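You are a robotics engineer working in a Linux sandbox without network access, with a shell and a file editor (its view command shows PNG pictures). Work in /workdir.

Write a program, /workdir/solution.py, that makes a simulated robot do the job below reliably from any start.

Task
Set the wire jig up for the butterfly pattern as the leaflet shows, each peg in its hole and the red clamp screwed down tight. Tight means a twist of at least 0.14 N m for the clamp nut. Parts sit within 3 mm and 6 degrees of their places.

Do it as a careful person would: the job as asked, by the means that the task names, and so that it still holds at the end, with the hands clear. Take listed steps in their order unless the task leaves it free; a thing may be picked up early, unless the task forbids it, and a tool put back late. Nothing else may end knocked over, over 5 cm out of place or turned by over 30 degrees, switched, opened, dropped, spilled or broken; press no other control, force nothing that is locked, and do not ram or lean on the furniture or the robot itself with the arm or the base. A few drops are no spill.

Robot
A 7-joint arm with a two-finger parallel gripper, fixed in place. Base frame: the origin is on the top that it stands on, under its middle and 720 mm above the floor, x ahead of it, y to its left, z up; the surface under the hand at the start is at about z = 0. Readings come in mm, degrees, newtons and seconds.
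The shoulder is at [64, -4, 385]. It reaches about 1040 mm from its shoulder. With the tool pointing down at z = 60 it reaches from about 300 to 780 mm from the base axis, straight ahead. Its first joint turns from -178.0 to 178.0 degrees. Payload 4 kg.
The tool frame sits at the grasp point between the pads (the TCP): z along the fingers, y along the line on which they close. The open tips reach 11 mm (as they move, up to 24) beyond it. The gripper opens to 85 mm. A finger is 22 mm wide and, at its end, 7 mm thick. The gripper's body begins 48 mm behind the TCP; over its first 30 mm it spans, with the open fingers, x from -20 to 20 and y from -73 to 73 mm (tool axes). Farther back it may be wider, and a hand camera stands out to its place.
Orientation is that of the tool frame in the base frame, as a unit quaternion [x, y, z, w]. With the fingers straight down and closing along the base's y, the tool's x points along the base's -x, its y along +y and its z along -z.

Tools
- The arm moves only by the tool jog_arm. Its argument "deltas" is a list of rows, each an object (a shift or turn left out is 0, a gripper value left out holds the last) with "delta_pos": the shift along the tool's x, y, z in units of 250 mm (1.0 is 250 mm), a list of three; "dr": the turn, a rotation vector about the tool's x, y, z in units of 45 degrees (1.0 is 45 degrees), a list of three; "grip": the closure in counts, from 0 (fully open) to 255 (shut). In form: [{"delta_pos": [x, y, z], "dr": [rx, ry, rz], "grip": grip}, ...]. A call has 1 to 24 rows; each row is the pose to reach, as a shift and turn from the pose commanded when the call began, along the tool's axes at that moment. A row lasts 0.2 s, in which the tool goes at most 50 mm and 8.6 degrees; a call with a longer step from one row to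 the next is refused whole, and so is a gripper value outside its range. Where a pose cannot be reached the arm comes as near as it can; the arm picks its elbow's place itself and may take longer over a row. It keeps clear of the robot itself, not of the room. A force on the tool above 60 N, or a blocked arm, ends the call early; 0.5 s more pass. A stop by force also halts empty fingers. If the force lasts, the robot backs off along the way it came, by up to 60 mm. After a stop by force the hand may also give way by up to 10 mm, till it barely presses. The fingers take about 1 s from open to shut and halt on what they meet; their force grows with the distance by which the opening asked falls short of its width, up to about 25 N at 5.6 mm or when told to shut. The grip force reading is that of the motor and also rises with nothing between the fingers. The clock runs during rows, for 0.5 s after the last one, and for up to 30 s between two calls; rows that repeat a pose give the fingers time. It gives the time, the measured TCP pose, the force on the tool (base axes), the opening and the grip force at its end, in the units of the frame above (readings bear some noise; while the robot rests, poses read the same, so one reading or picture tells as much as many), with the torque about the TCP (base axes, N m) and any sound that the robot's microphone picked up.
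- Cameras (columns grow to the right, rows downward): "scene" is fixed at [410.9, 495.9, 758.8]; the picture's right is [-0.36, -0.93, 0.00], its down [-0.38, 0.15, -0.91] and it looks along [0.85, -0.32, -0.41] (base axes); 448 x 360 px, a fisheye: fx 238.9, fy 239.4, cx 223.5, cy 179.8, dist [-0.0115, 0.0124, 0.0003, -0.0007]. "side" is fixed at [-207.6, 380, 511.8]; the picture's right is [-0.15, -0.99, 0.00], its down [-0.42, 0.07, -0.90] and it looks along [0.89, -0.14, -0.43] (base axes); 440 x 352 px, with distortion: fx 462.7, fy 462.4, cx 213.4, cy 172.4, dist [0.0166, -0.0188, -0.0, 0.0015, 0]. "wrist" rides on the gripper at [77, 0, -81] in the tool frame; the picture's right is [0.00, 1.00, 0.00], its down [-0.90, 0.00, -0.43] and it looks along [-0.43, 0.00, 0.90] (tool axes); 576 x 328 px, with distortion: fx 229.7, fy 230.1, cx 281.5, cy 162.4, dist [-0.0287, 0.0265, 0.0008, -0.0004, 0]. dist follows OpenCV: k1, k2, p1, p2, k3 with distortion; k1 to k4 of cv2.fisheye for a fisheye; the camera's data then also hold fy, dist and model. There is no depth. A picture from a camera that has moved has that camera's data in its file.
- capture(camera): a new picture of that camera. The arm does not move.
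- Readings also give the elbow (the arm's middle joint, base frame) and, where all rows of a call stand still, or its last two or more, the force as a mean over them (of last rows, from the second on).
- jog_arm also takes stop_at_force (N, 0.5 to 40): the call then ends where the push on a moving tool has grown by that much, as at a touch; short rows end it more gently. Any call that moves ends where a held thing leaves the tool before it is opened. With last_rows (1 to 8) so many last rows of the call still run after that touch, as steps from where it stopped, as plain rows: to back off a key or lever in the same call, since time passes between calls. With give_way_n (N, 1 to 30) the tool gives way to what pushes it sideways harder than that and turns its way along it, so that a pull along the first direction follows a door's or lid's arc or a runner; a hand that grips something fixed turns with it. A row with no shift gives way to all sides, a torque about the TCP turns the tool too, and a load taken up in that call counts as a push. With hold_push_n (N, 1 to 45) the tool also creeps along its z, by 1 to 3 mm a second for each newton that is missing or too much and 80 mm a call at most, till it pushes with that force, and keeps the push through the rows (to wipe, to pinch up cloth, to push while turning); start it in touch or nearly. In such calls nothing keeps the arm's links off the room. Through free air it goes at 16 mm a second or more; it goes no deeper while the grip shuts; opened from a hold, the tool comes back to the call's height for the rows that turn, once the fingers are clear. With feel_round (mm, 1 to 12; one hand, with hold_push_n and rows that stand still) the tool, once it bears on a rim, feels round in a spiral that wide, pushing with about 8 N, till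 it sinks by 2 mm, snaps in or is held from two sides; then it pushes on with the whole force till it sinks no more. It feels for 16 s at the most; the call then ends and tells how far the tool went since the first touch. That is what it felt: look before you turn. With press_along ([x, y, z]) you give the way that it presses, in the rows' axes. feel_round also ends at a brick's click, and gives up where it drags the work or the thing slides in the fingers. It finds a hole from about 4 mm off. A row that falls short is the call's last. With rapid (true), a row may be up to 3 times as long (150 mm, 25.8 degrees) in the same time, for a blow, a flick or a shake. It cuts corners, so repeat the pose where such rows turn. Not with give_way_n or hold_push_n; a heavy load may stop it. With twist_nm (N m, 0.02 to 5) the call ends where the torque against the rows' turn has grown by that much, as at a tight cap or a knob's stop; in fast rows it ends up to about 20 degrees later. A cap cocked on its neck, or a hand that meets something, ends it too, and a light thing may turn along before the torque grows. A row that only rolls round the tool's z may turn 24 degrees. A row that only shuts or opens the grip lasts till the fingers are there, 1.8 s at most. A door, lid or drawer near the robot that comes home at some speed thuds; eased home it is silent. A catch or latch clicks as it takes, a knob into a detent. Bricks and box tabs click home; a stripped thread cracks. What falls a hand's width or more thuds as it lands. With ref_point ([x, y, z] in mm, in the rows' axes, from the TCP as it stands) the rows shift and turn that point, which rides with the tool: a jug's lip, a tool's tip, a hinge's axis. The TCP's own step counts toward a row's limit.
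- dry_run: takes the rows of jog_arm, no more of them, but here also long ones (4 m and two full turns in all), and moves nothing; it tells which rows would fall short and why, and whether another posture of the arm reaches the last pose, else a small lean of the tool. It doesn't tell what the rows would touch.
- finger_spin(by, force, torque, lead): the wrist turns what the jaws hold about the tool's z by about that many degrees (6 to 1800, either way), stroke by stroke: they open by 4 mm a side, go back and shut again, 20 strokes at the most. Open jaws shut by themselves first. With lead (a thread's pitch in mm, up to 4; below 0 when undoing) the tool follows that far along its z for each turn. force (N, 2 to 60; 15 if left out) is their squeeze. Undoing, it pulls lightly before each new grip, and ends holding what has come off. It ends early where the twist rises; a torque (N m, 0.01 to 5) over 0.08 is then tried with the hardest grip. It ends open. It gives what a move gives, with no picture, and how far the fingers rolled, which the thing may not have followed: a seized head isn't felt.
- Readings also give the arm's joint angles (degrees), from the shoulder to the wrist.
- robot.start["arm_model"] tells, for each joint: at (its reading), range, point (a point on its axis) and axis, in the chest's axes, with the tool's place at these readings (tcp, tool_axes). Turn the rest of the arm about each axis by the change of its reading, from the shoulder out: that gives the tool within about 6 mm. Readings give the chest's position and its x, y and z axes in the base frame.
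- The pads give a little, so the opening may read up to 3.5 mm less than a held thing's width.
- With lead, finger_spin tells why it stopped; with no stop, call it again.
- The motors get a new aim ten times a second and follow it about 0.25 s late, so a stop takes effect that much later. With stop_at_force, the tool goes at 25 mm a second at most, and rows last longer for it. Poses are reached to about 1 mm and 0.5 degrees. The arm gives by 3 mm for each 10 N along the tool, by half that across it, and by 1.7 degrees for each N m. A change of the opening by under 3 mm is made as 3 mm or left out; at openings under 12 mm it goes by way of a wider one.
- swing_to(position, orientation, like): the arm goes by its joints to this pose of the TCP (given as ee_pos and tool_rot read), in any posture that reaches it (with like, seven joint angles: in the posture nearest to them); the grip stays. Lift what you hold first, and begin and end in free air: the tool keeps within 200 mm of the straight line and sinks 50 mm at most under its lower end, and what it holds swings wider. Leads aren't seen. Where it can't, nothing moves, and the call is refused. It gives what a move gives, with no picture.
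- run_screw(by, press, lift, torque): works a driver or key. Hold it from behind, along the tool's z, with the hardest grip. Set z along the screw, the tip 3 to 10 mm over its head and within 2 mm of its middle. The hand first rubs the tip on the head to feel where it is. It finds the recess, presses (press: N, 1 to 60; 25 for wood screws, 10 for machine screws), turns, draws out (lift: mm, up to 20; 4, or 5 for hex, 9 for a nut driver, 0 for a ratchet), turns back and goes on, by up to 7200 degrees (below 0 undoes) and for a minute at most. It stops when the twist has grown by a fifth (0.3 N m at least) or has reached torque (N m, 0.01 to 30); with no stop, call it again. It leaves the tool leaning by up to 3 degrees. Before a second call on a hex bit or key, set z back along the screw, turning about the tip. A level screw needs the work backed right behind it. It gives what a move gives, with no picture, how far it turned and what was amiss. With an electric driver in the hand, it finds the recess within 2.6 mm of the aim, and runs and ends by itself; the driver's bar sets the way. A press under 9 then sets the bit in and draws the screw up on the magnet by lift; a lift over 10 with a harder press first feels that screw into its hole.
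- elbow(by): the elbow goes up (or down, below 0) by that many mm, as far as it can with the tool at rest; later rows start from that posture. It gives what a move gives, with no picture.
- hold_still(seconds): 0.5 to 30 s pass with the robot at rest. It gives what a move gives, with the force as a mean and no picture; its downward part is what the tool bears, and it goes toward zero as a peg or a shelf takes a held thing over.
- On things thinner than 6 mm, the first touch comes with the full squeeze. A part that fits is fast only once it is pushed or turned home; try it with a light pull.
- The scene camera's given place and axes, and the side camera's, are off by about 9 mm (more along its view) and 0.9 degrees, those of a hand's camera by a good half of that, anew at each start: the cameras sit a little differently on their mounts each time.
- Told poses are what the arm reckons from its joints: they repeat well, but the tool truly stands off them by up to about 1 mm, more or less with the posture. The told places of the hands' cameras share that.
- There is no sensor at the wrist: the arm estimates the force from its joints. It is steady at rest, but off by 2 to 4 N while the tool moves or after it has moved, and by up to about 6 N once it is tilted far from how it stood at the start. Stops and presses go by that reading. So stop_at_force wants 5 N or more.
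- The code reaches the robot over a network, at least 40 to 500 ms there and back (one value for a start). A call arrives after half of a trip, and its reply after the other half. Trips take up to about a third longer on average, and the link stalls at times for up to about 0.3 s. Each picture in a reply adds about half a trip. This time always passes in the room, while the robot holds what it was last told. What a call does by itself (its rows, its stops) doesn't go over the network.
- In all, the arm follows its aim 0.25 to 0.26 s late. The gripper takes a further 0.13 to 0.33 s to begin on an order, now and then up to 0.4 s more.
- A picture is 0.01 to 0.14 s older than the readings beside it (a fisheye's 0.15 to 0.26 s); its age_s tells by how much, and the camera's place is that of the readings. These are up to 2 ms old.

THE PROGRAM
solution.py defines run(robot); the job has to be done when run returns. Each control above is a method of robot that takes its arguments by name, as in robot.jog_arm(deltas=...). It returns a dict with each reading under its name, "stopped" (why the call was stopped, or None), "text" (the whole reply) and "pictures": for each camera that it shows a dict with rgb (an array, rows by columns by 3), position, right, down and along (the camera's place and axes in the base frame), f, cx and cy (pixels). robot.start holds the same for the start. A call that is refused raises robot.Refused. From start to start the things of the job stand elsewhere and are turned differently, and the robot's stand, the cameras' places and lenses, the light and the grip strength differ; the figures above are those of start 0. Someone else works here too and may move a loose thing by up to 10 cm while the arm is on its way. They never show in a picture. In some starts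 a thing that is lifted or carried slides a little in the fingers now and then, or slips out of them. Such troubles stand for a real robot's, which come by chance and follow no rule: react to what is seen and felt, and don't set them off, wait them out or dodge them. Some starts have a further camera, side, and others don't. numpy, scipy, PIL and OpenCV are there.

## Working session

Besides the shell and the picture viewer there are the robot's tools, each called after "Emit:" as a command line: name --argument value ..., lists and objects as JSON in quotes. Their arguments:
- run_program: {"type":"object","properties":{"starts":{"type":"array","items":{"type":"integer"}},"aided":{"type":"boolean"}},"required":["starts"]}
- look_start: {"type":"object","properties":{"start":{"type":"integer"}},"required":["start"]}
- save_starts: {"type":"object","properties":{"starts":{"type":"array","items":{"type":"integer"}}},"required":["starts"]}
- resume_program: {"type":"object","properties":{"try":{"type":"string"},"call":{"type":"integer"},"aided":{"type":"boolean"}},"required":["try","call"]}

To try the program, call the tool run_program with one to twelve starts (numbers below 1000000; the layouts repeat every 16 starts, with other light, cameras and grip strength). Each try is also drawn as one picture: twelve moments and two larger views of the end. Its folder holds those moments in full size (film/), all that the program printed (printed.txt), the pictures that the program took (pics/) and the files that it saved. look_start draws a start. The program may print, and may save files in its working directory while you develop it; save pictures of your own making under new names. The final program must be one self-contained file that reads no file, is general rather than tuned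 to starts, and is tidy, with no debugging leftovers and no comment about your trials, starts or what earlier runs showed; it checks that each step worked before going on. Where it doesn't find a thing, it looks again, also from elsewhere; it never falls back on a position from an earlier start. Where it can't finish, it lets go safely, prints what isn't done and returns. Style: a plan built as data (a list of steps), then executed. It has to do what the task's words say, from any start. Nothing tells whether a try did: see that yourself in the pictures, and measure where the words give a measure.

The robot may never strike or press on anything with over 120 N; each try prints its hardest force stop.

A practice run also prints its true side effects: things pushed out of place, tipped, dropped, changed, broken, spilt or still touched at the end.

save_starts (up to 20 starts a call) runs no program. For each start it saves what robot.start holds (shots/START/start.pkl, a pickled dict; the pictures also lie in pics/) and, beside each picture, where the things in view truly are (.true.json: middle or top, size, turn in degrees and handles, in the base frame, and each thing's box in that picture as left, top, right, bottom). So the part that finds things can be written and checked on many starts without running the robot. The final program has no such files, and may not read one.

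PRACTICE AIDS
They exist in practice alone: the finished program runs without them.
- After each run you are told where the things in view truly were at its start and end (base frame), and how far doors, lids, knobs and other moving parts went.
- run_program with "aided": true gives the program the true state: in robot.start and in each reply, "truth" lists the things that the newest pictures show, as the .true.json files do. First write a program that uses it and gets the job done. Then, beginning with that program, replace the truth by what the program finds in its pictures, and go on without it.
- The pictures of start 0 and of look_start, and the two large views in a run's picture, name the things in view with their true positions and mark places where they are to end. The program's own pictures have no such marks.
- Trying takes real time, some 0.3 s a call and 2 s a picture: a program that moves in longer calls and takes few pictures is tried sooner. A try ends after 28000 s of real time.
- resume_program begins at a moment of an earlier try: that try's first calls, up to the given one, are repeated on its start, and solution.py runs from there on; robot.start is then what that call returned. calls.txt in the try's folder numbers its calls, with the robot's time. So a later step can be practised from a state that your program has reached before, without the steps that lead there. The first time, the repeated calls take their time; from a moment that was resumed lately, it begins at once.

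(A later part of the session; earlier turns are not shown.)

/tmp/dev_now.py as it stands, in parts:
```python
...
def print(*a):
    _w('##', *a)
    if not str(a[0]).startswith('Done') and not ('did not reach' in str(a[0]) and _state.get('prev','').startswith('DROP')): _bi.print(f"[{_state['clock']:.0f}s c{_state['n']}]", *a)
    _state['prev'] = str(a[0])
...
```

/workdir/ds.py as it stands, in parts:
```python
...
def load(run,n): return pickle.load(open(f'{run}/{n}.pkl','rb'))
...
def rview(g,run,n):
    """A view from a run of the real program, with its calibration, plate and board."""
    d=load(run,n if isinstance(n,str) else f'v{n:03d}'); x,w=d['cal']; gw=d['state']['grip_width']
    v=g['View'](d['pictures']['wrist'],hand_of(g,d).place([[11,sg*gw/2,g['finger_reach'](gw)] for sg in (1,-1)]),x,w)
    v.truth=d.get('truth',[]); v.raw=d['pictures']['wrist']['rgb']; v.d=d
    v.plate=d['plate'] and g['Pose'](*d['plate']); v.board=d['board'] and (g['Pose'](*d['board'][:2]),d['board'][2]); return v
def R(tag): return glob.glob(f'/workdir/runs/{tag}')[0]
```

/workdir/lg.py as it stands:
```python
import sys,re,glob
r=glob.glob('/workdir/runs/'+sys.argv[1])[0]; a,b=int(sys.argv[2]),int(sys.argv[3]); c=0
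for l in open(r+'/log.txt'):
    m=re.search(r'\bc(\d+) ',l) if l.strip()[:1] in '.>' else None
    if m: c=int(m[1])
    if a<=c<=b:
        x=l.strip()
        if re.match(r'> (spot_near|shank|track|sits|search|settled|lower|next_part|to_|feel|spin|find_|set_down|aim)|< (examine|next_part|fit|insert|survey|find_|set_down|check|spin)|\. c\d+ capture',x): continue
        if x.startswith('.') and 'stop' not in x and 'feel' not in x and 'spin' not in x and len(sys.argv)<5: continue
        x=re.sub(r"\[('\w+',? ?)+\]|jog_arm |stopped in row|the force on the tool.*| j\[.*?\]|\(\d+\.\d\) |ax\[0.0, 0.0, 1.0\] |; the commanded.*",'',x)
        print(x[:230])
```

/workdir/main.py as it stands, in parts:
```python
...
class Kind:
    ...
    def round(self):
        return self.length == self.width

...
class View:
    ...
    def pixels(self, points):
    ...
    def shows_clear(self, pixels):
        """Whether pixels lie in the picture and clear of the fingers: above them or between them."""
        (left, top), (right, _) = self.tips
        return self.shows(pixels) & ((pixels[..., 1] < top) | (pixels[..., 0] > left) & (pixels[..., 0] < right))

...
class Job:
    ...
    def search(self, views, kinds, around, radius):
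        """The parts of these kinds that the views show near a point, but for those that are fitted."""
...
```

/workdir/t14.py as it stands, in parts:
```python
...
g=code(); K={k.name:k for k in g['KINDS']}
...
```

```bash
cd /workdir && python3 lg.py 022_start19 262 280 1 | cut -c1-250; grep -n "c27[0-6] " runs/022_start19/log.txt | cut -c1-300
```

```text
. c262 t661.9 1 [] [712.1, 298.5, 112.0] F[0.5, -0.4, 1.0] w12.0 g24.2
< take True
> insert t662 c262  fit the small peg at (40, 10) P[524.2, 270.6, 68.0]h29.9
. c263 t665.3 12 [] [712.6, 298.1, 112.4] F[2.1, 0.5, 1.8] w12.0 g24.6
. c264 t667.1 1 [] [712.7, 298.1, 112.6] F[1.8, 0.4, 2.1] w22.8 g0.0
. c265 t668.6 1 [] [712.6, 298.1, 112.5] F[1.8, 0.4, 2.1] w0.0 g20.6
## DROP small peg at [228.  39.]
< aim None
## The small peg did not reach its place.
. c266 t670.4 1 [] [712.6, 298.1, 112.5] F[2.0, 0.4, 2.1] w22.8 g0.0
. c267 t671.5 1 [] [711.6, 297.7, 137.5] F[0.7, -0.7, 1.5] w22.8 g0.1
> examine t672 c267  small peg [713.94, 305.66, 41.03]
. c268 t676.5 20 [] [699.1, 317.4, 128.3] F[0.2, -0.1, 0.8] w85.2 g0.1
. c270 t682.5 21 [] [721.9, 279.2, 126.7] F[0.6, 1.0, 1.2] w85.2 g0.0
. c272 t686.5 12 [] [696.9, 295.3, 129.1] F[0.7, -0.5, -0.7] w85.2 g0.1
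< track_plate P[484.4, 261.4, 41.8]h-0.3
< search [<small peg [704.9, 280.5, 45.0] ax[0.27, 0.96, 0.0] s0.64>, <small peg [654.7, 357.5, 49.0] s0.53>]
< shank_likeness -0.03
< shank_likeness 0.22
< settled <small peg [704.9, 280.5, 45.0] ax[-0.27, -0.96, -0.0] s0.64>
> best_way t686 c273  <small peg [704.9, 280.5, 45.0] ax[-0.27, -0.96, -0.0] s0.64> P[524.5, 271.2, 51.0]h-0.3
< best_way W(G(P[700.2, 264.1, 64.2]h74.1 lean50 span12 open26 held[-3.7, -0.0, 25.3] c63) put P[524.6, 290.4, 68.0]h89.7 c83 True)
> take t686 c273  <small peg [704.9, 280.5, 45.0] ax[-0.27, -0.96, -0.0] s0.64> G(P[700.2, 264.1, 64.2]h74.1 lean50 span12 open26 held[-3.7, -0.0, 25.3] c63)
. c274 t692.7 17 [] [668.8, 306.0, 123.1] F[1.7, 2.0, 3.0] w26.8 g0.0  15: the arm was blocked (upper arm on something outside
. c275 t695.4 elbow 0  [669.1, 303.7, 121.8] F[1.3, 0.9, 4.1] w26.8 g0.0
. c276 t697.5 5 [] [700.6, 264.1, 108.7] F[1.6, 2.6, 1.9] w26.8 g0.1
. c277 t701.3 14  [700.1, 264.0, 63.5] F[0.2, -0.2, 3.7] w26.8 g0.0
< lower -0.68
. c278 t703.1 1 [] [700.1, 264.0, 63.7] F[0.2, -0.3, 3.9] w12.0 g25.0
. c279 t704.4 2 [] [700.1, 263.7, 80.1] F[2.1, 1.9, 0.3] w12.0 g24.9
. c280 t705.8 1 [] [700.9, 263.2, 98.6] F[3.5, 0.6, 1.5] w12.0 g24.7
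< take True
> insert t706 c280  fit the small peg at (40, 10) P[524.6, 290.4, 68.0]h89.7
748:      . c270 t682.5 jog_arm 21 [] [721.9, 279.2, 126.7] F[0.6, 1.0, 1.2] w85.2 g0.0 j[19, 75, -10, 28, 5, 77, 78]  
749:      . c271 capture
750:      . c272 t686.5 jog_arm 12 [] [696.9, 295.3, 129.1] F[0.7, -0.5, -0.7] w85.2 g0.1 j[26, 71, 3, 35, -3, 74, 1]  
751:      . c273 capture
752:      > track_plate t686 c273  V273
754:      > search t686 c273  [V269, V271, V273] [small peg, clamp nut] [713.94, 305.66, 41.03] 150
756:      > settled t686 c273  [V269, V271, V273] <small peg [704.9, 280.5, 45.0] ax[0.27, 0.96, 0.0] s0.64>
757:        > shank_likeness t686 c273 [V269, V271, V273] small peg P[704.9, 280.5, 45.0]h164.1
759:        > shank_likeness t686 c273 [V269, V271, V273] small peg P[704.9, 280.5, 45.0]h164.1
764:  > best_way t686 c273  <small peg [704.9, 280.5, 45.0] ax[-0.27, -0.96, -0.0] s0.64> P[524.5, 271.2, 51.0]h-0.3
766:  > take t686 c273  <small peg [704.9, 280.5, 45.0] ax[-0.27, -0.96, -0.0] s0.64> G(P[700.2, 264.1, 64.2]h74.1 lean50 span12 open26 held[-3.7, -0.0, 25.3] c63)
767:    . c274 t692.7 jog_arm 17 [] [668.8, 306.0, 123.1] F[1.7, 2.0, 3.0] w26.8 g0.0 j[-12, 72, -41, 74, -16, 33, 87] stopped in row 15: the arm was blocked (upper arm on something outside 
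768:    . c275 t695.4 elbow 0 ['by'] [669.1, 303.7, 121.8] F[1.3, 0.9, 4.1] w26.8 g0.0 j[2, 65, -10, 74, -57, 45, 112]  
769:    . c276 t697.5 jog_arm 5 [] [700.6, 264.1, 108.7] F[1.6, 2.6, 1.9] w26.8 g0.1 j[-4, 67, -14, 76, -63, 40, 126]  
770:    > lower t698 c276  P[700.2, 264.1, 64.2]h74.1
```

```bash
cd /workdir && ls shots/19/pics shots/0/pics 2>/dev/null; ls runs/022_start19/film; grep -n "^274 \|^275 " runs/022_start19/calls.txt; grep -l "blocked" runs/*/log.txt; grep -h "blocked" runs/*/log.txt | cut -c1-260; python3 - <<'EOF'
from PIL import Image
import glob
fs=sorted(glob.glob('/workdir/shots/19/pics/*.png'))+sorted(glob.glob('/workdir/shots/0/pics/*side.png'))
ims=[Image.open(f).convert('RGB') for f in fs]; print(fs)
W=Image.new('RGB',(1200,760))
for i,im in enumerate(ims[:4]): W.paste(im,((i%2)*600,(i//2)*380))
W.save('/tmp/a.png')
EOF
```

```text
shots/0/pics:
000_scene.json
000_scene.png
000_scene.true.json
000_side.json
000_side.png
000_side.true.json
000_wrist.json
000_wrist.png
000_wrist.true.json

shots/19/pics:
000_scene.json
000_scene.png
000_scene.true.json
000_side.json
000_side.png
000_side.true.json
000_wrist.json
000_wrist.png
000_wrist.true.json
00_0s.png
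01_56s.png
02_145s.png
03_217s.png
04_344s.png
05_547s.png
06_842s.png
07_1096s.png
08_1359s.png
09_1587s.png
10_1976s.png
11_2421s.png
274:274 692.7 s jog_arm
275:275 695.4 s elbow
runs/022_start19/log.txt
    . c274 t692.7 jog_arm 17 [] [668.8, 306.0, 123.1] F[1.7, 2.0, 3.0] w26.8 g0.0 j[-12, 72, -41, 74, -16, 33, 87] stopped in row 15: the arm was blocked (upper arm on something outside 
['/workdir/shots/19/pics/000_scene.png', '/workdir/shots/19/pics/000_side.png', '/workdir/shots/19/pics/000_wrist.png', '/workdir/shots/0/pics/000_side.png']
```

View /tmp/a.png

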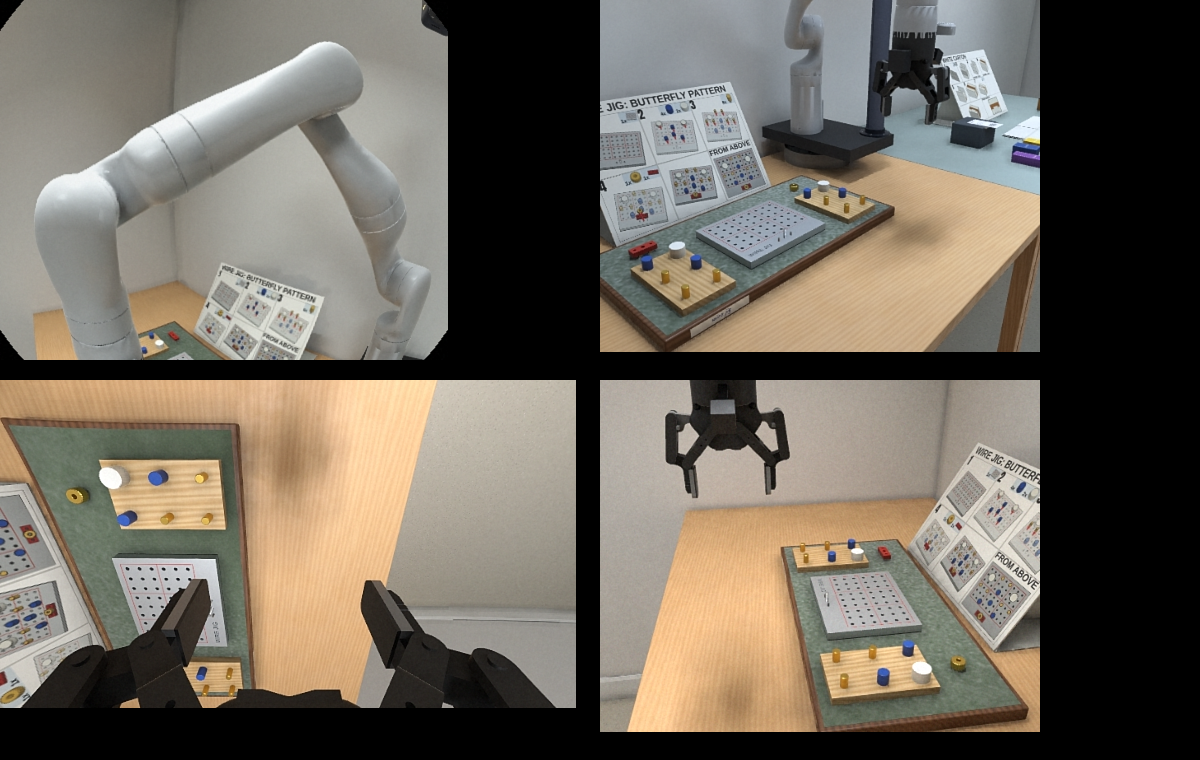

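```bash
cd /workdir && cat > t21.py <<'EOF'
import re,glob,sys,numpy as np
for run in sorted(sum([glob.glob('runs/'+a) for a in sys.argv[1:]],[])):
    T=open(run+'/log.txt').read()
    m=re.search(r'< track_plate \(\S+\) P\[(\S+), (\S+),',T); py=float(m[2])
    J=[(int(c),np.array(eval(j))) for c,j in re.findall(r'\. c(\d+) t.*? j(\[.*?\])',T)]
    ey=[(-4-421*np.sin(np.radians(j[1]))*np.sin(np.radians(-j[0])),c,j.tolist()) for c,j in J]
    j3=np.array([j[2] for c,j in J])
    w=py-6-393
    e=min(ey); print(run,'wall',round(w),'gap',round(e[0]-w),e[1:], 'j3',j3.min(),j3.max(),'elbow calls',T.count(' elbow 0'), 'max step',np.abs(np.diff(j3)).max())
EOF
python3 t21.py '017*' '018*' '019*' '020*' '021*' '022*'
```

```text
runs/017_start3 wall -140 gap 166 (15, [7, 35, -22, 114, 9, 21, 29]) j3 -23 42 elbow calls 0 max step 62
runs/017_start4 wall -239 gap 121 (15, [-24, 42, -39, 113, 22, 22, 40]) j3 -39 44 elbow calls 0 max step 69
runs/017_start6 wall -240 gap 133 (15, [-22, 41, -35, 114, 15, 20, 46]) j3 -35 55 elbow calls 0 max step 73
runs/017_start7 wall -288 gap 144 (15, [-30, 42, -39, 115, 22, 21, 39]) j3 -40 44 elbow calls 0 max step 70
runs/018_start8 wall -240 gap 92 (15, [-29, 45, -46, 113, 36, 25, 26]) j3 -46 48 elbow calls 1 max step 62
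runs/018_start9 wall -239 gap 93 (15, [-28, 46, -47, 114, 38, 24, 25]) j3 -60 46 elbow calls 1 max step 63
runs/019_start10 wall -240 gap 144 (16, [-20, 40, -34, 113, 11, 21, 49]) j3 -34 45 elbow calls 1 max step 73
runs/019_start11 wall -240 gap 97 (15, [-28, 45, -47, 113, 36, 25, 26]) j3 -47 44 elbow calls 1 max step 62
runs/019_start12 wall -240 gap 122 (200, [-16, 78, -43, 71, -5, 38, 98]) j3 -43 50 elbow calls 1 max step 76
runs/019_start14 wall -240 gap 172 (16, [-14, 39, -24, 113, -6, 20, 66]) j3 -34 52 elbow calls 1 max step 76
runs/020_start16 wall -240 gap 83 (430, [-22, 76, -34, 66, -26, 40, 106]) j3 -52 54 elbow calls 5 max step 74
runs/020_start17 wall -239 gap 133 (243, [-16, 62, -28, 100, -20, 9, 85]) j3 -46 66 elbow calls 4 max step 93
runs/020_start18 wall -190 gap 115 (739, [-11, 62, -40, 88, 14, 46, 96]) j3 -59 59 elbow calls 10 max step 55
runs/020_start19 wall -139 gap 86 (240, [-7, 70, -33, 85, -17, 4, 73]) j3 -33 54 elbow calls 4 max step 61
runs/021_start33 wall -240 gap 103 (16, [-28, 42, -46, 120, 35, 21, 27]) j3 -61 45 elbow calls 1 max step 62
runs/021_start37 wall -191 gap 182 (15, [-1, 38, -25, 110, 17, 23, 22]) j3 -25 46 elbow calls 0 max step 54
runs/022_start16 wall -240 gap 107 (380, [-18, 82, -32, 60, -42, 46, 120]) j3 -33 66 elbow calls 14 max step 69
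runs/022_start17 wall -240 gap 83 (137, [-22, 75, -49, 82, 5, 33, 89]) j3 -53 63 elbow calls 6 max step 76
runs/022_start18 wall -190 gap 85 (75, [-18, 51, -21, 130, -104, 24, 4]) j3 -53 65 elbow calls 6 max step 53
runs/022_start19 wall -138 gap 51 (274, [-12, 72, -41, 74, -16, 33, 87]) j3 -44 59 elbow calls 12 max step 60
```

```bash
cd /workdir && python3 - <<'EOF'
from PIL import Image
import glob
ims=[Image.open(f'/workdir/runs/022_start19/pics/{f}').convert('RGB') for f in sorted(__import__('os').listdir('/workdir/runs/022_start19/pics')) if f.endswith('png')][:0]
import pickle,numpy as np
W=Image.new('RGB',(1152,984))
for i,(r,n) in enumerate([('022_start19',321),('022_start19',323),('022_start19',346),('022_start18',415),('022_start18',417),('022_start18',419)]):
    vs=sorted(int(f[-7:-4]) for f in glob.glob(f'runs/{r}/v*.pkl')); n=min(vs,key=lambda v:abs(v-n))
    d=pickle.load(open(f'runs/{r}/v{n:03d}.pkl','rb'))
    W.paste(Image.fromarray(d['pictures']['wrist']['rgb']),((i//3)*576,(i%3)*328))
W.save('/tmp/a.png')
EOF
python3 lg.py 022_start19 345 350 1 | cut -c1-220;  python3 lg.py 022_start18 411 450 | cut -c1-220
```

```text
. c345 t878.7 12 [] [726.2, 150.0, 129.3] F[1.2, -1.8, 0.6] w85.2 g0.0
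< track_plate None
< search [<small peg [746.3, 157.2, 31.0] ax[0.51, -0.86, 0.0] s0.63>, <small peg [735.3, 145.2, 31.0] ax[0.51, -0.86, 0.0] s0.60>]
< shank_likeness 0.00
< shank_likeness 0.44
< settled <small peg [746.3, 157.2, 31.0] ax[-0.51, 0.86, -0.0] s0.63>
> best_way t879 c346  <small peg [746.3, 157.2, 31.0] ax[-0.51, 0.86, -0.0] s0.63> P[503.7, 211.7, 51.0]h-0.0
> by_way_of_felt t879 c346  <small peg [746.3, 157.2, 31.0] ax[-0.51, 0.86, -0.0] s0.63> P[503.7, 211.7, 51.0]h-0.0 201.87
< by_way_of_felt W(G(P[746.3, 157.2, 50.3]h-59.1 lean0 span12 open26 held[0.0, 0.0, 19.3] c11) put P[738.7, 187.0, 57.3]h-45.0 c146 False)
< best_way W(G(P[746.3, 157.2, 50.3]h-59.1 lean0 span12 open26 held[0.0, 0.0, 19.3] c11) put P[738.7, 187.0, 57.3]h-45.0 c146 False)
> take t879 c346  <small peg [746.3, 157.2, 31.0] ax[-0.51, 0.86, -0.0] s0.63> G(P[746.3, 157.2, 50.3]h-59.1 lean0 span12 open26 held[0.0, 0.0, 19.3] c11)
. c347 t886.7 11 [] [746.4, 156.4, 97.3] F[-1.4, 0.3, -1.5] w26.8 g0.2
< spot_near <small peg [746.4, 157.1, 31.0] ax[-0.54, 0.84, -0.0] s0.58>
. c349 t891.0 14  [746.1, 156.0, 60.0] F[0.0, -0.4, 2.1] w26.8 g0.4  12: 
< lower 9.68
< take False
## The small peg did not come up in the hand.
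. c350 t892.5 1 [] [746.1, 156.0, 60.0] F[-0.1, -0.2, 1.4] w38.0 g0.1
## DROP small peg at [-139.   55.]
< aim None
## The small peg did not reach its place.
> examine t854 c413  small peg [347.98, 259.16, 40.36]
< track_plate P[483.5, 208.8, 40.4]h-0.1
< search [<small peg [312.6, 248.5, 48.4] s0.76>, <clamp nut [283.4, 118.9, 34.4] s0.74>, <small peg [254.3, 306.5, 48.4] s0.74>, <small peg [302.7, 132.6, 60.4] s0.44>, <small peg [376.2, 291.8, 30.4] ax[-0.01, -1.0, 0.
< shank_likeness 0.00
< shank_likeness 0.28
< settled <small peg [376.7, 291.6, 30.4] ax[0.06, 1.0, -0.0] s0.44>
> best_way t867 c419  <small peg [376.7, 291.6, 30.4] ax[0.06, 1.0, -0.0] s0.44> P[463.4, 158.8, 50.4]h-0.1
> by_way_of_felt t867 c419  <small peg [376.7, 291.6, 30.4] ax[0.06, 1.0, -0.0] s0.44> P[463.4, 158.8, 50.4]h-0.1 500
< by_way_of_felt W(G(P[368.3, 286.1, 48.6]h-3.6 lean0 span32 open46 held[8.0, -6.0, 18.2] c54) put P[736.7, 87.5, 55.6]h45.0 c179 False)
< best_way W(G(P[368.3, 286.1, 48.6]h-3.6 lean0 span32 open46 held[8.0, -6.0, 18.2] c54) put P[736.7, 87.5, 55.6]h45.0 c179 False)
> take t867 c419  <small peg [376.7, 291.6, 30.4] ax[0.06, 1.0, -0.0] s0.44> G(P[368.3, 286.1, 48.6]h-3.6 lean0 span32 open46 held[8.0, -6.0, 18.2] c54)
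< spot_near <small peg [377.3, 291.5, 30.4] ax[0.06, 1.0, -0.0] s0.30>
< take False
## The small peg did not come up in the hand.
> examine t877 c423  small peg [377.25, 291.08, 40.36]
< track_plate P[483.3, 208.9, 40.6]h-0.1
< search [<small peg [312.3, 248.5, 48.4] s0.76>, <small peg [254.9, 306.6, 48.4] s0.75>, <small peg [515.2, 228.8, 62.4] s0.48>]
> stands_on_head t886 c429 [V425, V427, V429] small peg P[312.3, 248.5, 48.4]h0.0
< stands_on_head False
< settled <small peg [312.3, 248.5, 48.4] s0.70>
> best_way t886 c429  <small peg [312.3, 248.5, 48.4] s0.70> P[463.1, 159.0, 50.4]h-0.1
< best_way W(G(P[313.6, 249.7, 65.9]h45.0 lean-6 span12 open26 held[0.1, 0.0, 17.6] c4) put P[464.9, 159.4, 67.9]h14.9 c7 True)
> take t886 c429  <small peg [312.3, 248.5, 48.4] s0.70> G(P[313.6, 249.7, 65.9]h45.0 lean-6 span12 open26 held[0.1, 0.0, 17.6] c4)
< spot_near <small peg [313.1, 248.7, 48.4] s0.70>
. c432 t895.2 14  [314.1, 249.5, 65.6] F[2.2, -0.2, -0.9] w27.1 g0.1
< lower -0.27
< take True
> insert t898 c435  fit the small peg at (-20, -50) P[464.9, 159.4, 67.9]h14.9
< track_plate P[483.6, 209.3, 40.1]h-0.2
< aim P[465.2, 159.8, 67.7]h14.8
. c438 t905.0 15  [465.6, 159.6, 67.7] F[1.4, -0.4, -1.0] w12.0 g19.4  15: 
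< lower 0.02
> check t907 c440  fit the small peg at (-20, -50)
< track_plate P[483.7, 209.0, 40.3]h-0.1
< track_plate P[483.7, 209.3, 40.0]h-0.2
< spot_near <small peg [463.2, 159.4, 50.1] s0.66>
< spot_near <small peg [464.6, 161.5, 62.4] s0.28>
> stands_on_head t913 c444 [V442, V444] small peg P[463.2, 159.4, 50.1]h-0.2
< stands_on_head False
< sits True
## Done: fit the small peg at (-20, -50).
> fit t913 c444  fit the small peg at (-40, 10)
> survey t913 c444
< track_plate P[483.4, 209.4, 40.0]h-0.2
```

View /tmp/a.png

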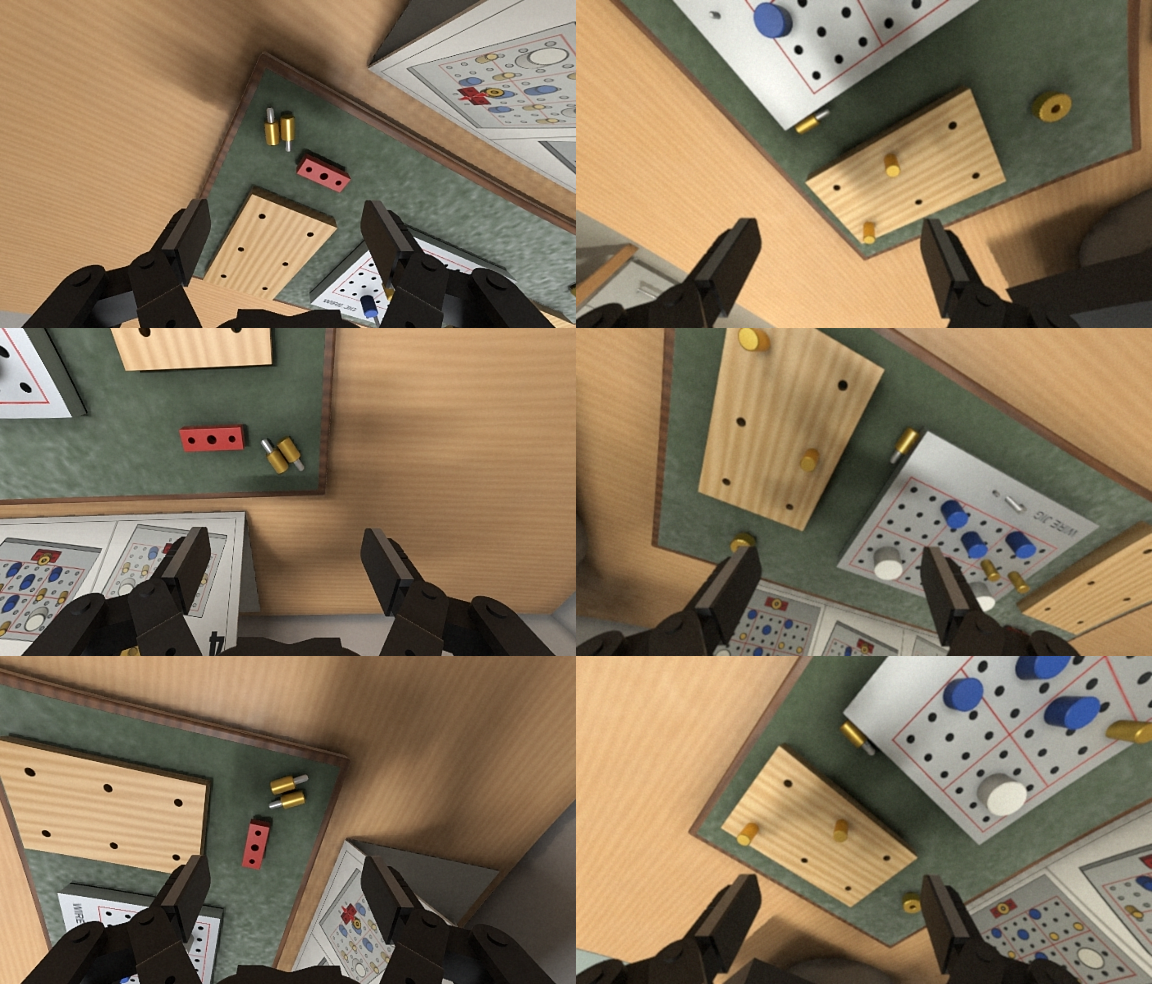

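```bash
cd /workdir && cat ds.py t14.py | head -80; python3 lg.py 022_start19 280 312 | cut -c1-200
```

```text
import glob,pickle,os,sys,re
import numpy as np
np.set_printoptions(suppress=True,linewidth=200,precision=2)
def code(*names):
    g={}
    exec(compile(open('/workdir/main.py').read(),'main.py','exec'),g); return g
def load(run,n): return pickle.load(open(f'{run}/{n}.pkl','rb'))
def names(run): return sorted((os.path.basename(f)[:-4] for f in glob.glob(run+'/*.pkl')),key=lambda n:os.path.getmtime(f'{run}/{n}.pkl'))
RUNS=sorted(glob.glob('/workdir/runs/009_*')+glob.glob('/workdir/runs/010_*')+glob.glob('/workdir/runs/011_*'))
def hand_of(g,d):
    p=d['pictures']['wrist']; Rc=np.array([p['right'],p['down'],p['along']]).T
    s,c=np.sin(np.radians(25.5)),np.cos(np.radians(25.5))
    M=np.array([[0,1,0],[-c,0,-s],[-s,0,c]]).T
    R=Rc@M.T; return g['Pose'](p['position']-R@[77,0,-81.9],R)
def view(g,run,n,cal=None):
    d=load(run,n); x,w=(cal[run][0],cal[run][2]) if cal else (np.zeros(6),np.ones(3))
    v=g['View'](d['pictures']['wrist'],hand_of(g,d).place([[11,sg*d['state']['grip_width']/2,np.interp(d['state']['grip_width'],[0,30,55,85],[24,23.5,20,11])] for sg in (1,-1)]),x,w); v.truth=d.get('truth',[]); v.raw=d['pictures']['wrist']['rgb']; return v
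def crop(g,v,k,poses,half=(36,40),z=4,edges=False):
    import cv2
    c=np.round(v.pixels(poses[0].p)).astype(int); x0,y0=c[0]-half[0],c[1]-half[1]
    src=v.rgb if not edges else np.repeat(np.hypot(v.edges[...,:1],v.edges[...,1:])*255,3,2)
    im=cv2.getRectSubPix(src.astype('f4'),(2*half[0]+1,2*half[1]+1),(float(c[0]),float(c[1])))
    if not edges: im=im*220/np.percentile(im,99)
    im=np.clip(cv2.resize(im,None,fx=z,fy=z,interpolation=cv2.INTER_CUBIC),0,255).astype('u1').copy()
    for p,col in zip(poses,[(0,255,0),(255,0,255)]):
        eye=p.local(v.camera.p)[None]
        for o in (g['body_outline'],)+((g['shank_outline'],) if k.shank and p.R[2,2]<0.9 else ()):
            for pts,st,seen in o(k,eye):
                for q in v.pixels(p.place(pts[0][seen[0]])): cv2.circle(im,(int((q[0]-x0+.5)*z),int((q[1]-y0+.5)*z)),1,col,-1)
    return im
def rview(g,run,n):
    """A view from a run of the real program, with its calibration, plate and board."""
    d=load(run,n if isinstance(n,str) else f'v{n:03d}'); x,w=d['cal']; gw=d['state']['grip_width']
    v=g['View'](d['pictures']['wrist'],hand_of(g,d).place([[11,sg*gw/2,g['finger_reach'](gw)] for sg in (1,-1)]),x,w)
    v.truth=d.get('truth',[]); v.raw=d['pictures']['wrist']['rgb']; v.d=d
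    v.plate=d['plate'] and g['Pose'](*d['plate']); v.board=d['board'] and (g['Pose'](*d['board'][:2]),d['board'][2]); return v
def R(tag): return glob.glob(f'/workdir/runs/{tag}')[0]
# replays every examine of the given runs offline and compares with the truth
from ds import *; import time
g=code(); K={k.name:k for k in g['KINDS']}
def job_at(v,done=None):
    j=g['Job'].__new__(g['Job']); j.plate=v.plate; j.board=v.board; j.done=[g['PLAN'][i] for i in v.d['done']]; j.loose=[]; j.failed=[]; j.load=None; j.relief=None; return j
def truth(views,k,p):
    T=[t for v in views for t in v.truth if k.name.split()[-1] in t['name'] and k.name.split()[0] in t['name'] and ('nut' in t['name'])==('nut' in k.name)]
    return min(T,key=lambda t:np.linalg.norm(np.subtract(t['centre'],p)),default=None)
if __name__=='__main__':
  for tag in sys.argv[1:]:
    for run in sorted(glob.glob('runs/'+tag)):
        L=open(run+'/log.txt').read().split('\n')
        for i,l in enumerate(L):
            m=re.search(r'> search .*?\[(V.*?)\] \[(.*?)\] (\[.*?\]) 150',l)
            if not m: continue
            e=next(x for x in L[i::-1] if '> examine' in x); k=K[re.search(r'c\d+  (.*?) \[',e)[1]]
            views=[rview(g,run,int(x.strip()[1:])) for x in m[1].split(',')]; j=job_at(views[-1]); pt=np.array(eval(m[3]))
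            fs=[f for f in j.search(views,[K[x.strip()] for x in m[2].split(',')],pt,150) if f.kind==k and g['apart'](f.pose.p,pt)<125]
            if not fs: print(run[5:],m[1][:4],k.name,'NONE',truth(views,k,pt)); continue
            f=max(fs,key=lambda f:f.score-g['apart'](f.pose.p,pt)/1000-0.4*j.racked(f)); t0=time.time(); s=j.settled(views,f)
            mid=s.pose.place([0,0,-k.shank/2]); t=truth(views,k,mid); tilt=np.degrees(np.arccos(s.pose.R[2,2]))
            err=mid-t['centre']; bad=np.abs(err).max()>2.2 or min(abs(tilt-t['tilt']),abs(180-tilt-t['tilt']) if not k.shank else 99)>6
            if bad or 5<t['tilt']%90<85 or s.score<0.5: print(run[5:],m[1][:4],k.name,f'd{g["apart"](f.pose.p,pt):.0f} s{f.score:.2f}>{s.score:.2f} err',err.round(1),f'tilt {tilt:.0f}/{t["tilt"]} {time.time()-t0:.1f}s','BAD' if bad else '')
< take True
> insert t706 c280  fit the small peg at (40, 10) P[524.6, 290.4, 68.0]h89.7
< track_plate P[484.0, 260.8, 40.8]h-0.2
< aim P[524.1, 289.9, 67.9]h89.8
. c285 t724.2 15  [523.6, 289.1, 67.7] F[-1.8, -0.8, 1.4] w12.0 g24.5  15: 
< lower -0.15
> check t727 c287  fit the small peg at (40, 10)
< track_plate P[484.2, 260.8, 41.2]h-0.1
< track_plate P[484.2, 260.8, 41.0]h-0.1
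< spot_near <small peg [523.9, 270.9, 50.8] s0.68>
< spot_near <small peg [528.1, 272.2, 63.0] s0.26>
> stands_on_head t734 c291 [V289, V291] small peg P[523.9, 270.9, 50.8]h-0.1
< stands_on_head False
< sits True
## Done: fit the small peg at (40, 10).
> fit t734 c291  fit the small peg at (20, -50)
> best_way t736 c292  <small peg [655.0, 357.6, 49.0] s0.43> P[504.1, 210.8, 51.0]h-0.1
< best_way W(G(P[655.0, 357.6, 66.0]h30.0 lean0 span12 open26 held[0.0, 0.0, 17.0] c0) put P[504.1, 210.8, 68.0]h29.9 c1 True)
> take t736 c292  <small peg [655.0, 357.6, 49.0] s0.43> G(P[655.0, 357.6, 66.0]h30.0 lean0 span12 open26 held[0.0, 0.0, 17.0] c0)
< spot_near <small peg [654.6, 357.4, 49.0] s0.75>
. c295 t743.6 14  [655.2, 357.3, 65.6] F[0.2, -0.1, 1.5] w26.5 g0.1
< lower -0.42
< take True
> insert t748 c298  fit the small peg at (20, -50) P[504.1, 210.8, 68.0]h29.9
## DROP small peg at [ 61. -10.]
< aim None
## The small peg did not reach its place.
> examine t758 c303  small peg [541.14, 242.86, 41.03]
< track_plate P[484.3, 260.8, 41.3]h-0.1
< search [<small peg [548.3, 255.6, 51.0] s0.42>]
> stands_on_head t773 c309 [V305, V307, V309] small peg P[548.3, 255.6, 51.0]h0.0
< stands_on_head True
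< settled <small peg [548.3, 255.6, 51.0] ax[0.0, -0.0, -1.0] s0.42>
> best_way t773 c309  <small peg [548.3, 255.6, 51.0] ax[0.0, -0.0, -1.0] s0.42> P[504.2, 210.8, 51.0]h-0.1
> by_way_of_felt t773 c309  <small peg [548.3, 255.6, 51.0] ax[0.0, -0.0, -1.0] s0.42> P[504.2, 210.8, 51.0]h-0.1 500
< by_way_of_felt None
> into_the_open t773 c309  <small peg [548.3, 255.6, 51.0] ax[0.0, -0.0, -1.0] s0.42> 750
< into_the_open W(G(P[559.9, 267.3, 69.8]h45.0 lean-30 span12 open26 held[-4.9, -0.0, 24.5] c83) put P[729.3, 165.2, 58.5]h-60.0 c362 False)
< best_way W(G(P[559.9, 267.3, 69.8]h45.0 lean-30 span12 open26 held[-4.9, -0.0, 24.5] c83) put P[729.3, 165.2, 58.5]h-60.0 c362 False)
> take t773 c309  <small peg [548.3, 255.6, 51.0] ax[0.0, -0.0, -1.0] s0.42> G(P[559.9, 267.3, 69.8]h45.0 lean-30 span12 open26 held[-4.9, -0.0, 24.5] c83)
. c311 t783.8 14  [559.7, 267.2, 69.1] F[-0.2, -0.2, 2.4] w26.5 g0.1
< lower -0.71
```

```bash
cd /workdir && python3 lg.py 022_start19 312 326 | cut -c1-260; cat > t22.py <<'EOF'
from t14 import *
run=R('022_start18'); k=K['small peg']
pose=g['Pose']([376.7,291.6,30.4],g['turn'](90*g['AHEAD']))
for n in sorted(int(f[-7:-4]) for f in glob.glob(run+'/v*.pkl')):
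    if 414<n<480:
        v=rview(g,run,n); f=g['refined']([v],g['Find'](k,pose)); 
        s=g['likeness']([v],k,pose.p[None],pose.R[None])[0]
        print(n,np.round(v.camera.p-pose.p),v.pixels(pose.p).round(),v.shows_clear(v.pixels(pose.p)),round(s,2),round(f.score,2),f.pose.p-pose.p,[t['centre'] for t in v.truth if t['name']=='small peg' and t['tilt']>50] if v.truth else '')
EOF
python3 t22.py
```

```text
< take True
## Laying the small peg on the felt for a better grip.
. c316 t798.3 24  [728.8, 164.8, 47.3] F[-2.2, 0.7, -0.5] w12.0 g24.9  16: 
< lower 46.27
> examine t805 c319  small peg [738.09, 148.45, 41.03]
< track_plate P[483.7, 261.7, 40.7]h-0.0
< search [<small peg [744.3, 155.9, 31.0] ax[0.51, -0.86, 0.0] s0.54>, <small peg [734.1, 145.9, 31.0] ax[0.51, -0.86, 0.0] s0.48>]
< shank_likeness -0.06
< shank_likeness 0.44
< settled <small peg [744.3, 155.9, 31.0] ax[-0.5, 0.87, -0.0] s0.54>
> best_way t819 c325  <small peg [744.3, 155.9, 31.0] ax[-0.5, 0.87, -0.0] s0.54> P[503.7, 211.7, 51.0]h-0.0
< best_way W(G(P[735.8, 170.7, 50.2]h-60.0 lean50 span12 open26 held[-3.7, 0.0, 25.3] c66) put P[517.3, 198.1, 68.0]h-45.0 c88 True)
> take t819 c325  <small peg [744.3, 155.9, 31.0] ax[-0.5, 0.87, -0.0] s0.54> G(P[735.8, 170.7, 50.2]h-60.0 lean50 span12 open26 held[-3.7, 0.0, 25.3] c66)
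415 [ 34. -75. 185.] [231. 123.] True 0.33 0.45 [-0.8  0.4  0. ] [[377.0, 285.0, 30.0]]
417 [-62.  37. 183.] [330. 112.] True 0.42 0.53 [0.9 0.  0. ] [[377.0, 285.0, 30.0]]
419 [ 28.  18. 184.] [277.  77.] True 0.51 0.54 [-0.3 -0.2  0. ] [[377.0, 285.0, 30.0]]
421 [ 75. -21. 146.] [260. 171.] True 0.22 0.3 [ 0.6 -0.1  0. ] [[377.0, 285.0, 30.0]]
425 [ 64. -42. 185.] [281. 130.] True 0.25 0.29 [0.  0.1 0. ] [[377.0, 285.0, 30.0]]
427 [-34.  67. 184.] [280. 129.] True 0.47 0.56 [1.1 0.3 0. ] [[377.0, 285.0, 30.0]]
429 [ 57.  51. 184.] [281. 129.] True 0.32 0.43 [-2.4  0.2  0. ] [[377.0, 285.0, 30.0]]
431 [  9.  16. 154.] [290.  57.] True 0.48 0.65 [ 0.8 -0.2  0. ] [[377.0, 285.0, 30.0]]
437 [ 179. -117.  155.] [107. 207.] False 0.0 0.0 [0. 0. 0.] [[377.0, 285.0, 30.0]]
442 [ 99. -57. 194.] [114. -50.] False 0.0 0.0 [0. 0. 0.] [[377.0, 285.0, 30.0]]
444 [ 162. -123.  194.] [148. 190.] True 0.0 0.05 [2.5 0.6 0. ] [[377.0, 285.0, 30.0]]
446 [143. -66. 267.] [184. 181.] True -0.0 0.05 [3.1 1.1 0. ] [[377.0, 285.0, 30.0]]
448 [-31. -33. 256.] [278.   0.] False 0.0 0.0 [0. 0. 0.] [[377.0, 285.0, 30.0]]
450 [162. -62. 262.] [182. 178.] True 0.0 0.05 [3. 1. 0.] [[377.0, 285.0, 30.0]]
452 [365. -72. 262.] [168. 297.] False 0.0 0.0 [0. 0. 0.] [[377.0, 285.0, 30.0]]
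454 [302.  21. 211.] [-195.  -21.] False 0.0 0.0 [0. 0. 0.] [[377.0, 285.0, 30.0]]
456 [ 86.  19. 213.] [166.   5.] True 0.0 0.0 [0. 0. 0.] [[377.0, 285.0, 30.0]]
458 [-143.   11.  212.] [412.  97.] True 0.35 0.45 [ 1.5 -0.1  0. ] [[377.0, 285.0, 30.0]]
460 [-55.  -5. 178.] [245. -79.] False 0.0 0.0 [0. 0. 0.] [[377.0, 285.0, 30.0]]
462 [-179.   74.  178.] [357. 222.] False 0.0 0.0 [0. 0. 0.] [[377.0, 285.0, 30.0]]
464 [-86.  82. 178.] [442.  67.] True 0.59 0.64 [ 0.3 -0.2  0. ] [[377.0, 285.0, 30.0]]
466 [-67.  91. 153.] [435. 102.] True 0.57 0.67 [0.6 0.  0. ] [[377.0, 285.0, 30.0]]
472 [152. -33. 155.] [158. 182.] True 0.01 0.06 [ 2.2 -1.   0. ] [[377.0, 285.0, 30.0]]
477 [ 67.   5. 194.] [192.  36.] True 0.17 0.25 [-0.1 -0.1  0. ] [[377.0, 285.0, 30.0]]
479 [141. -54. 194.] [194. 170.] True 0.01 0.05 [-2.   0.8  0. ] [[377.0, 285.0, 30.0]]
```

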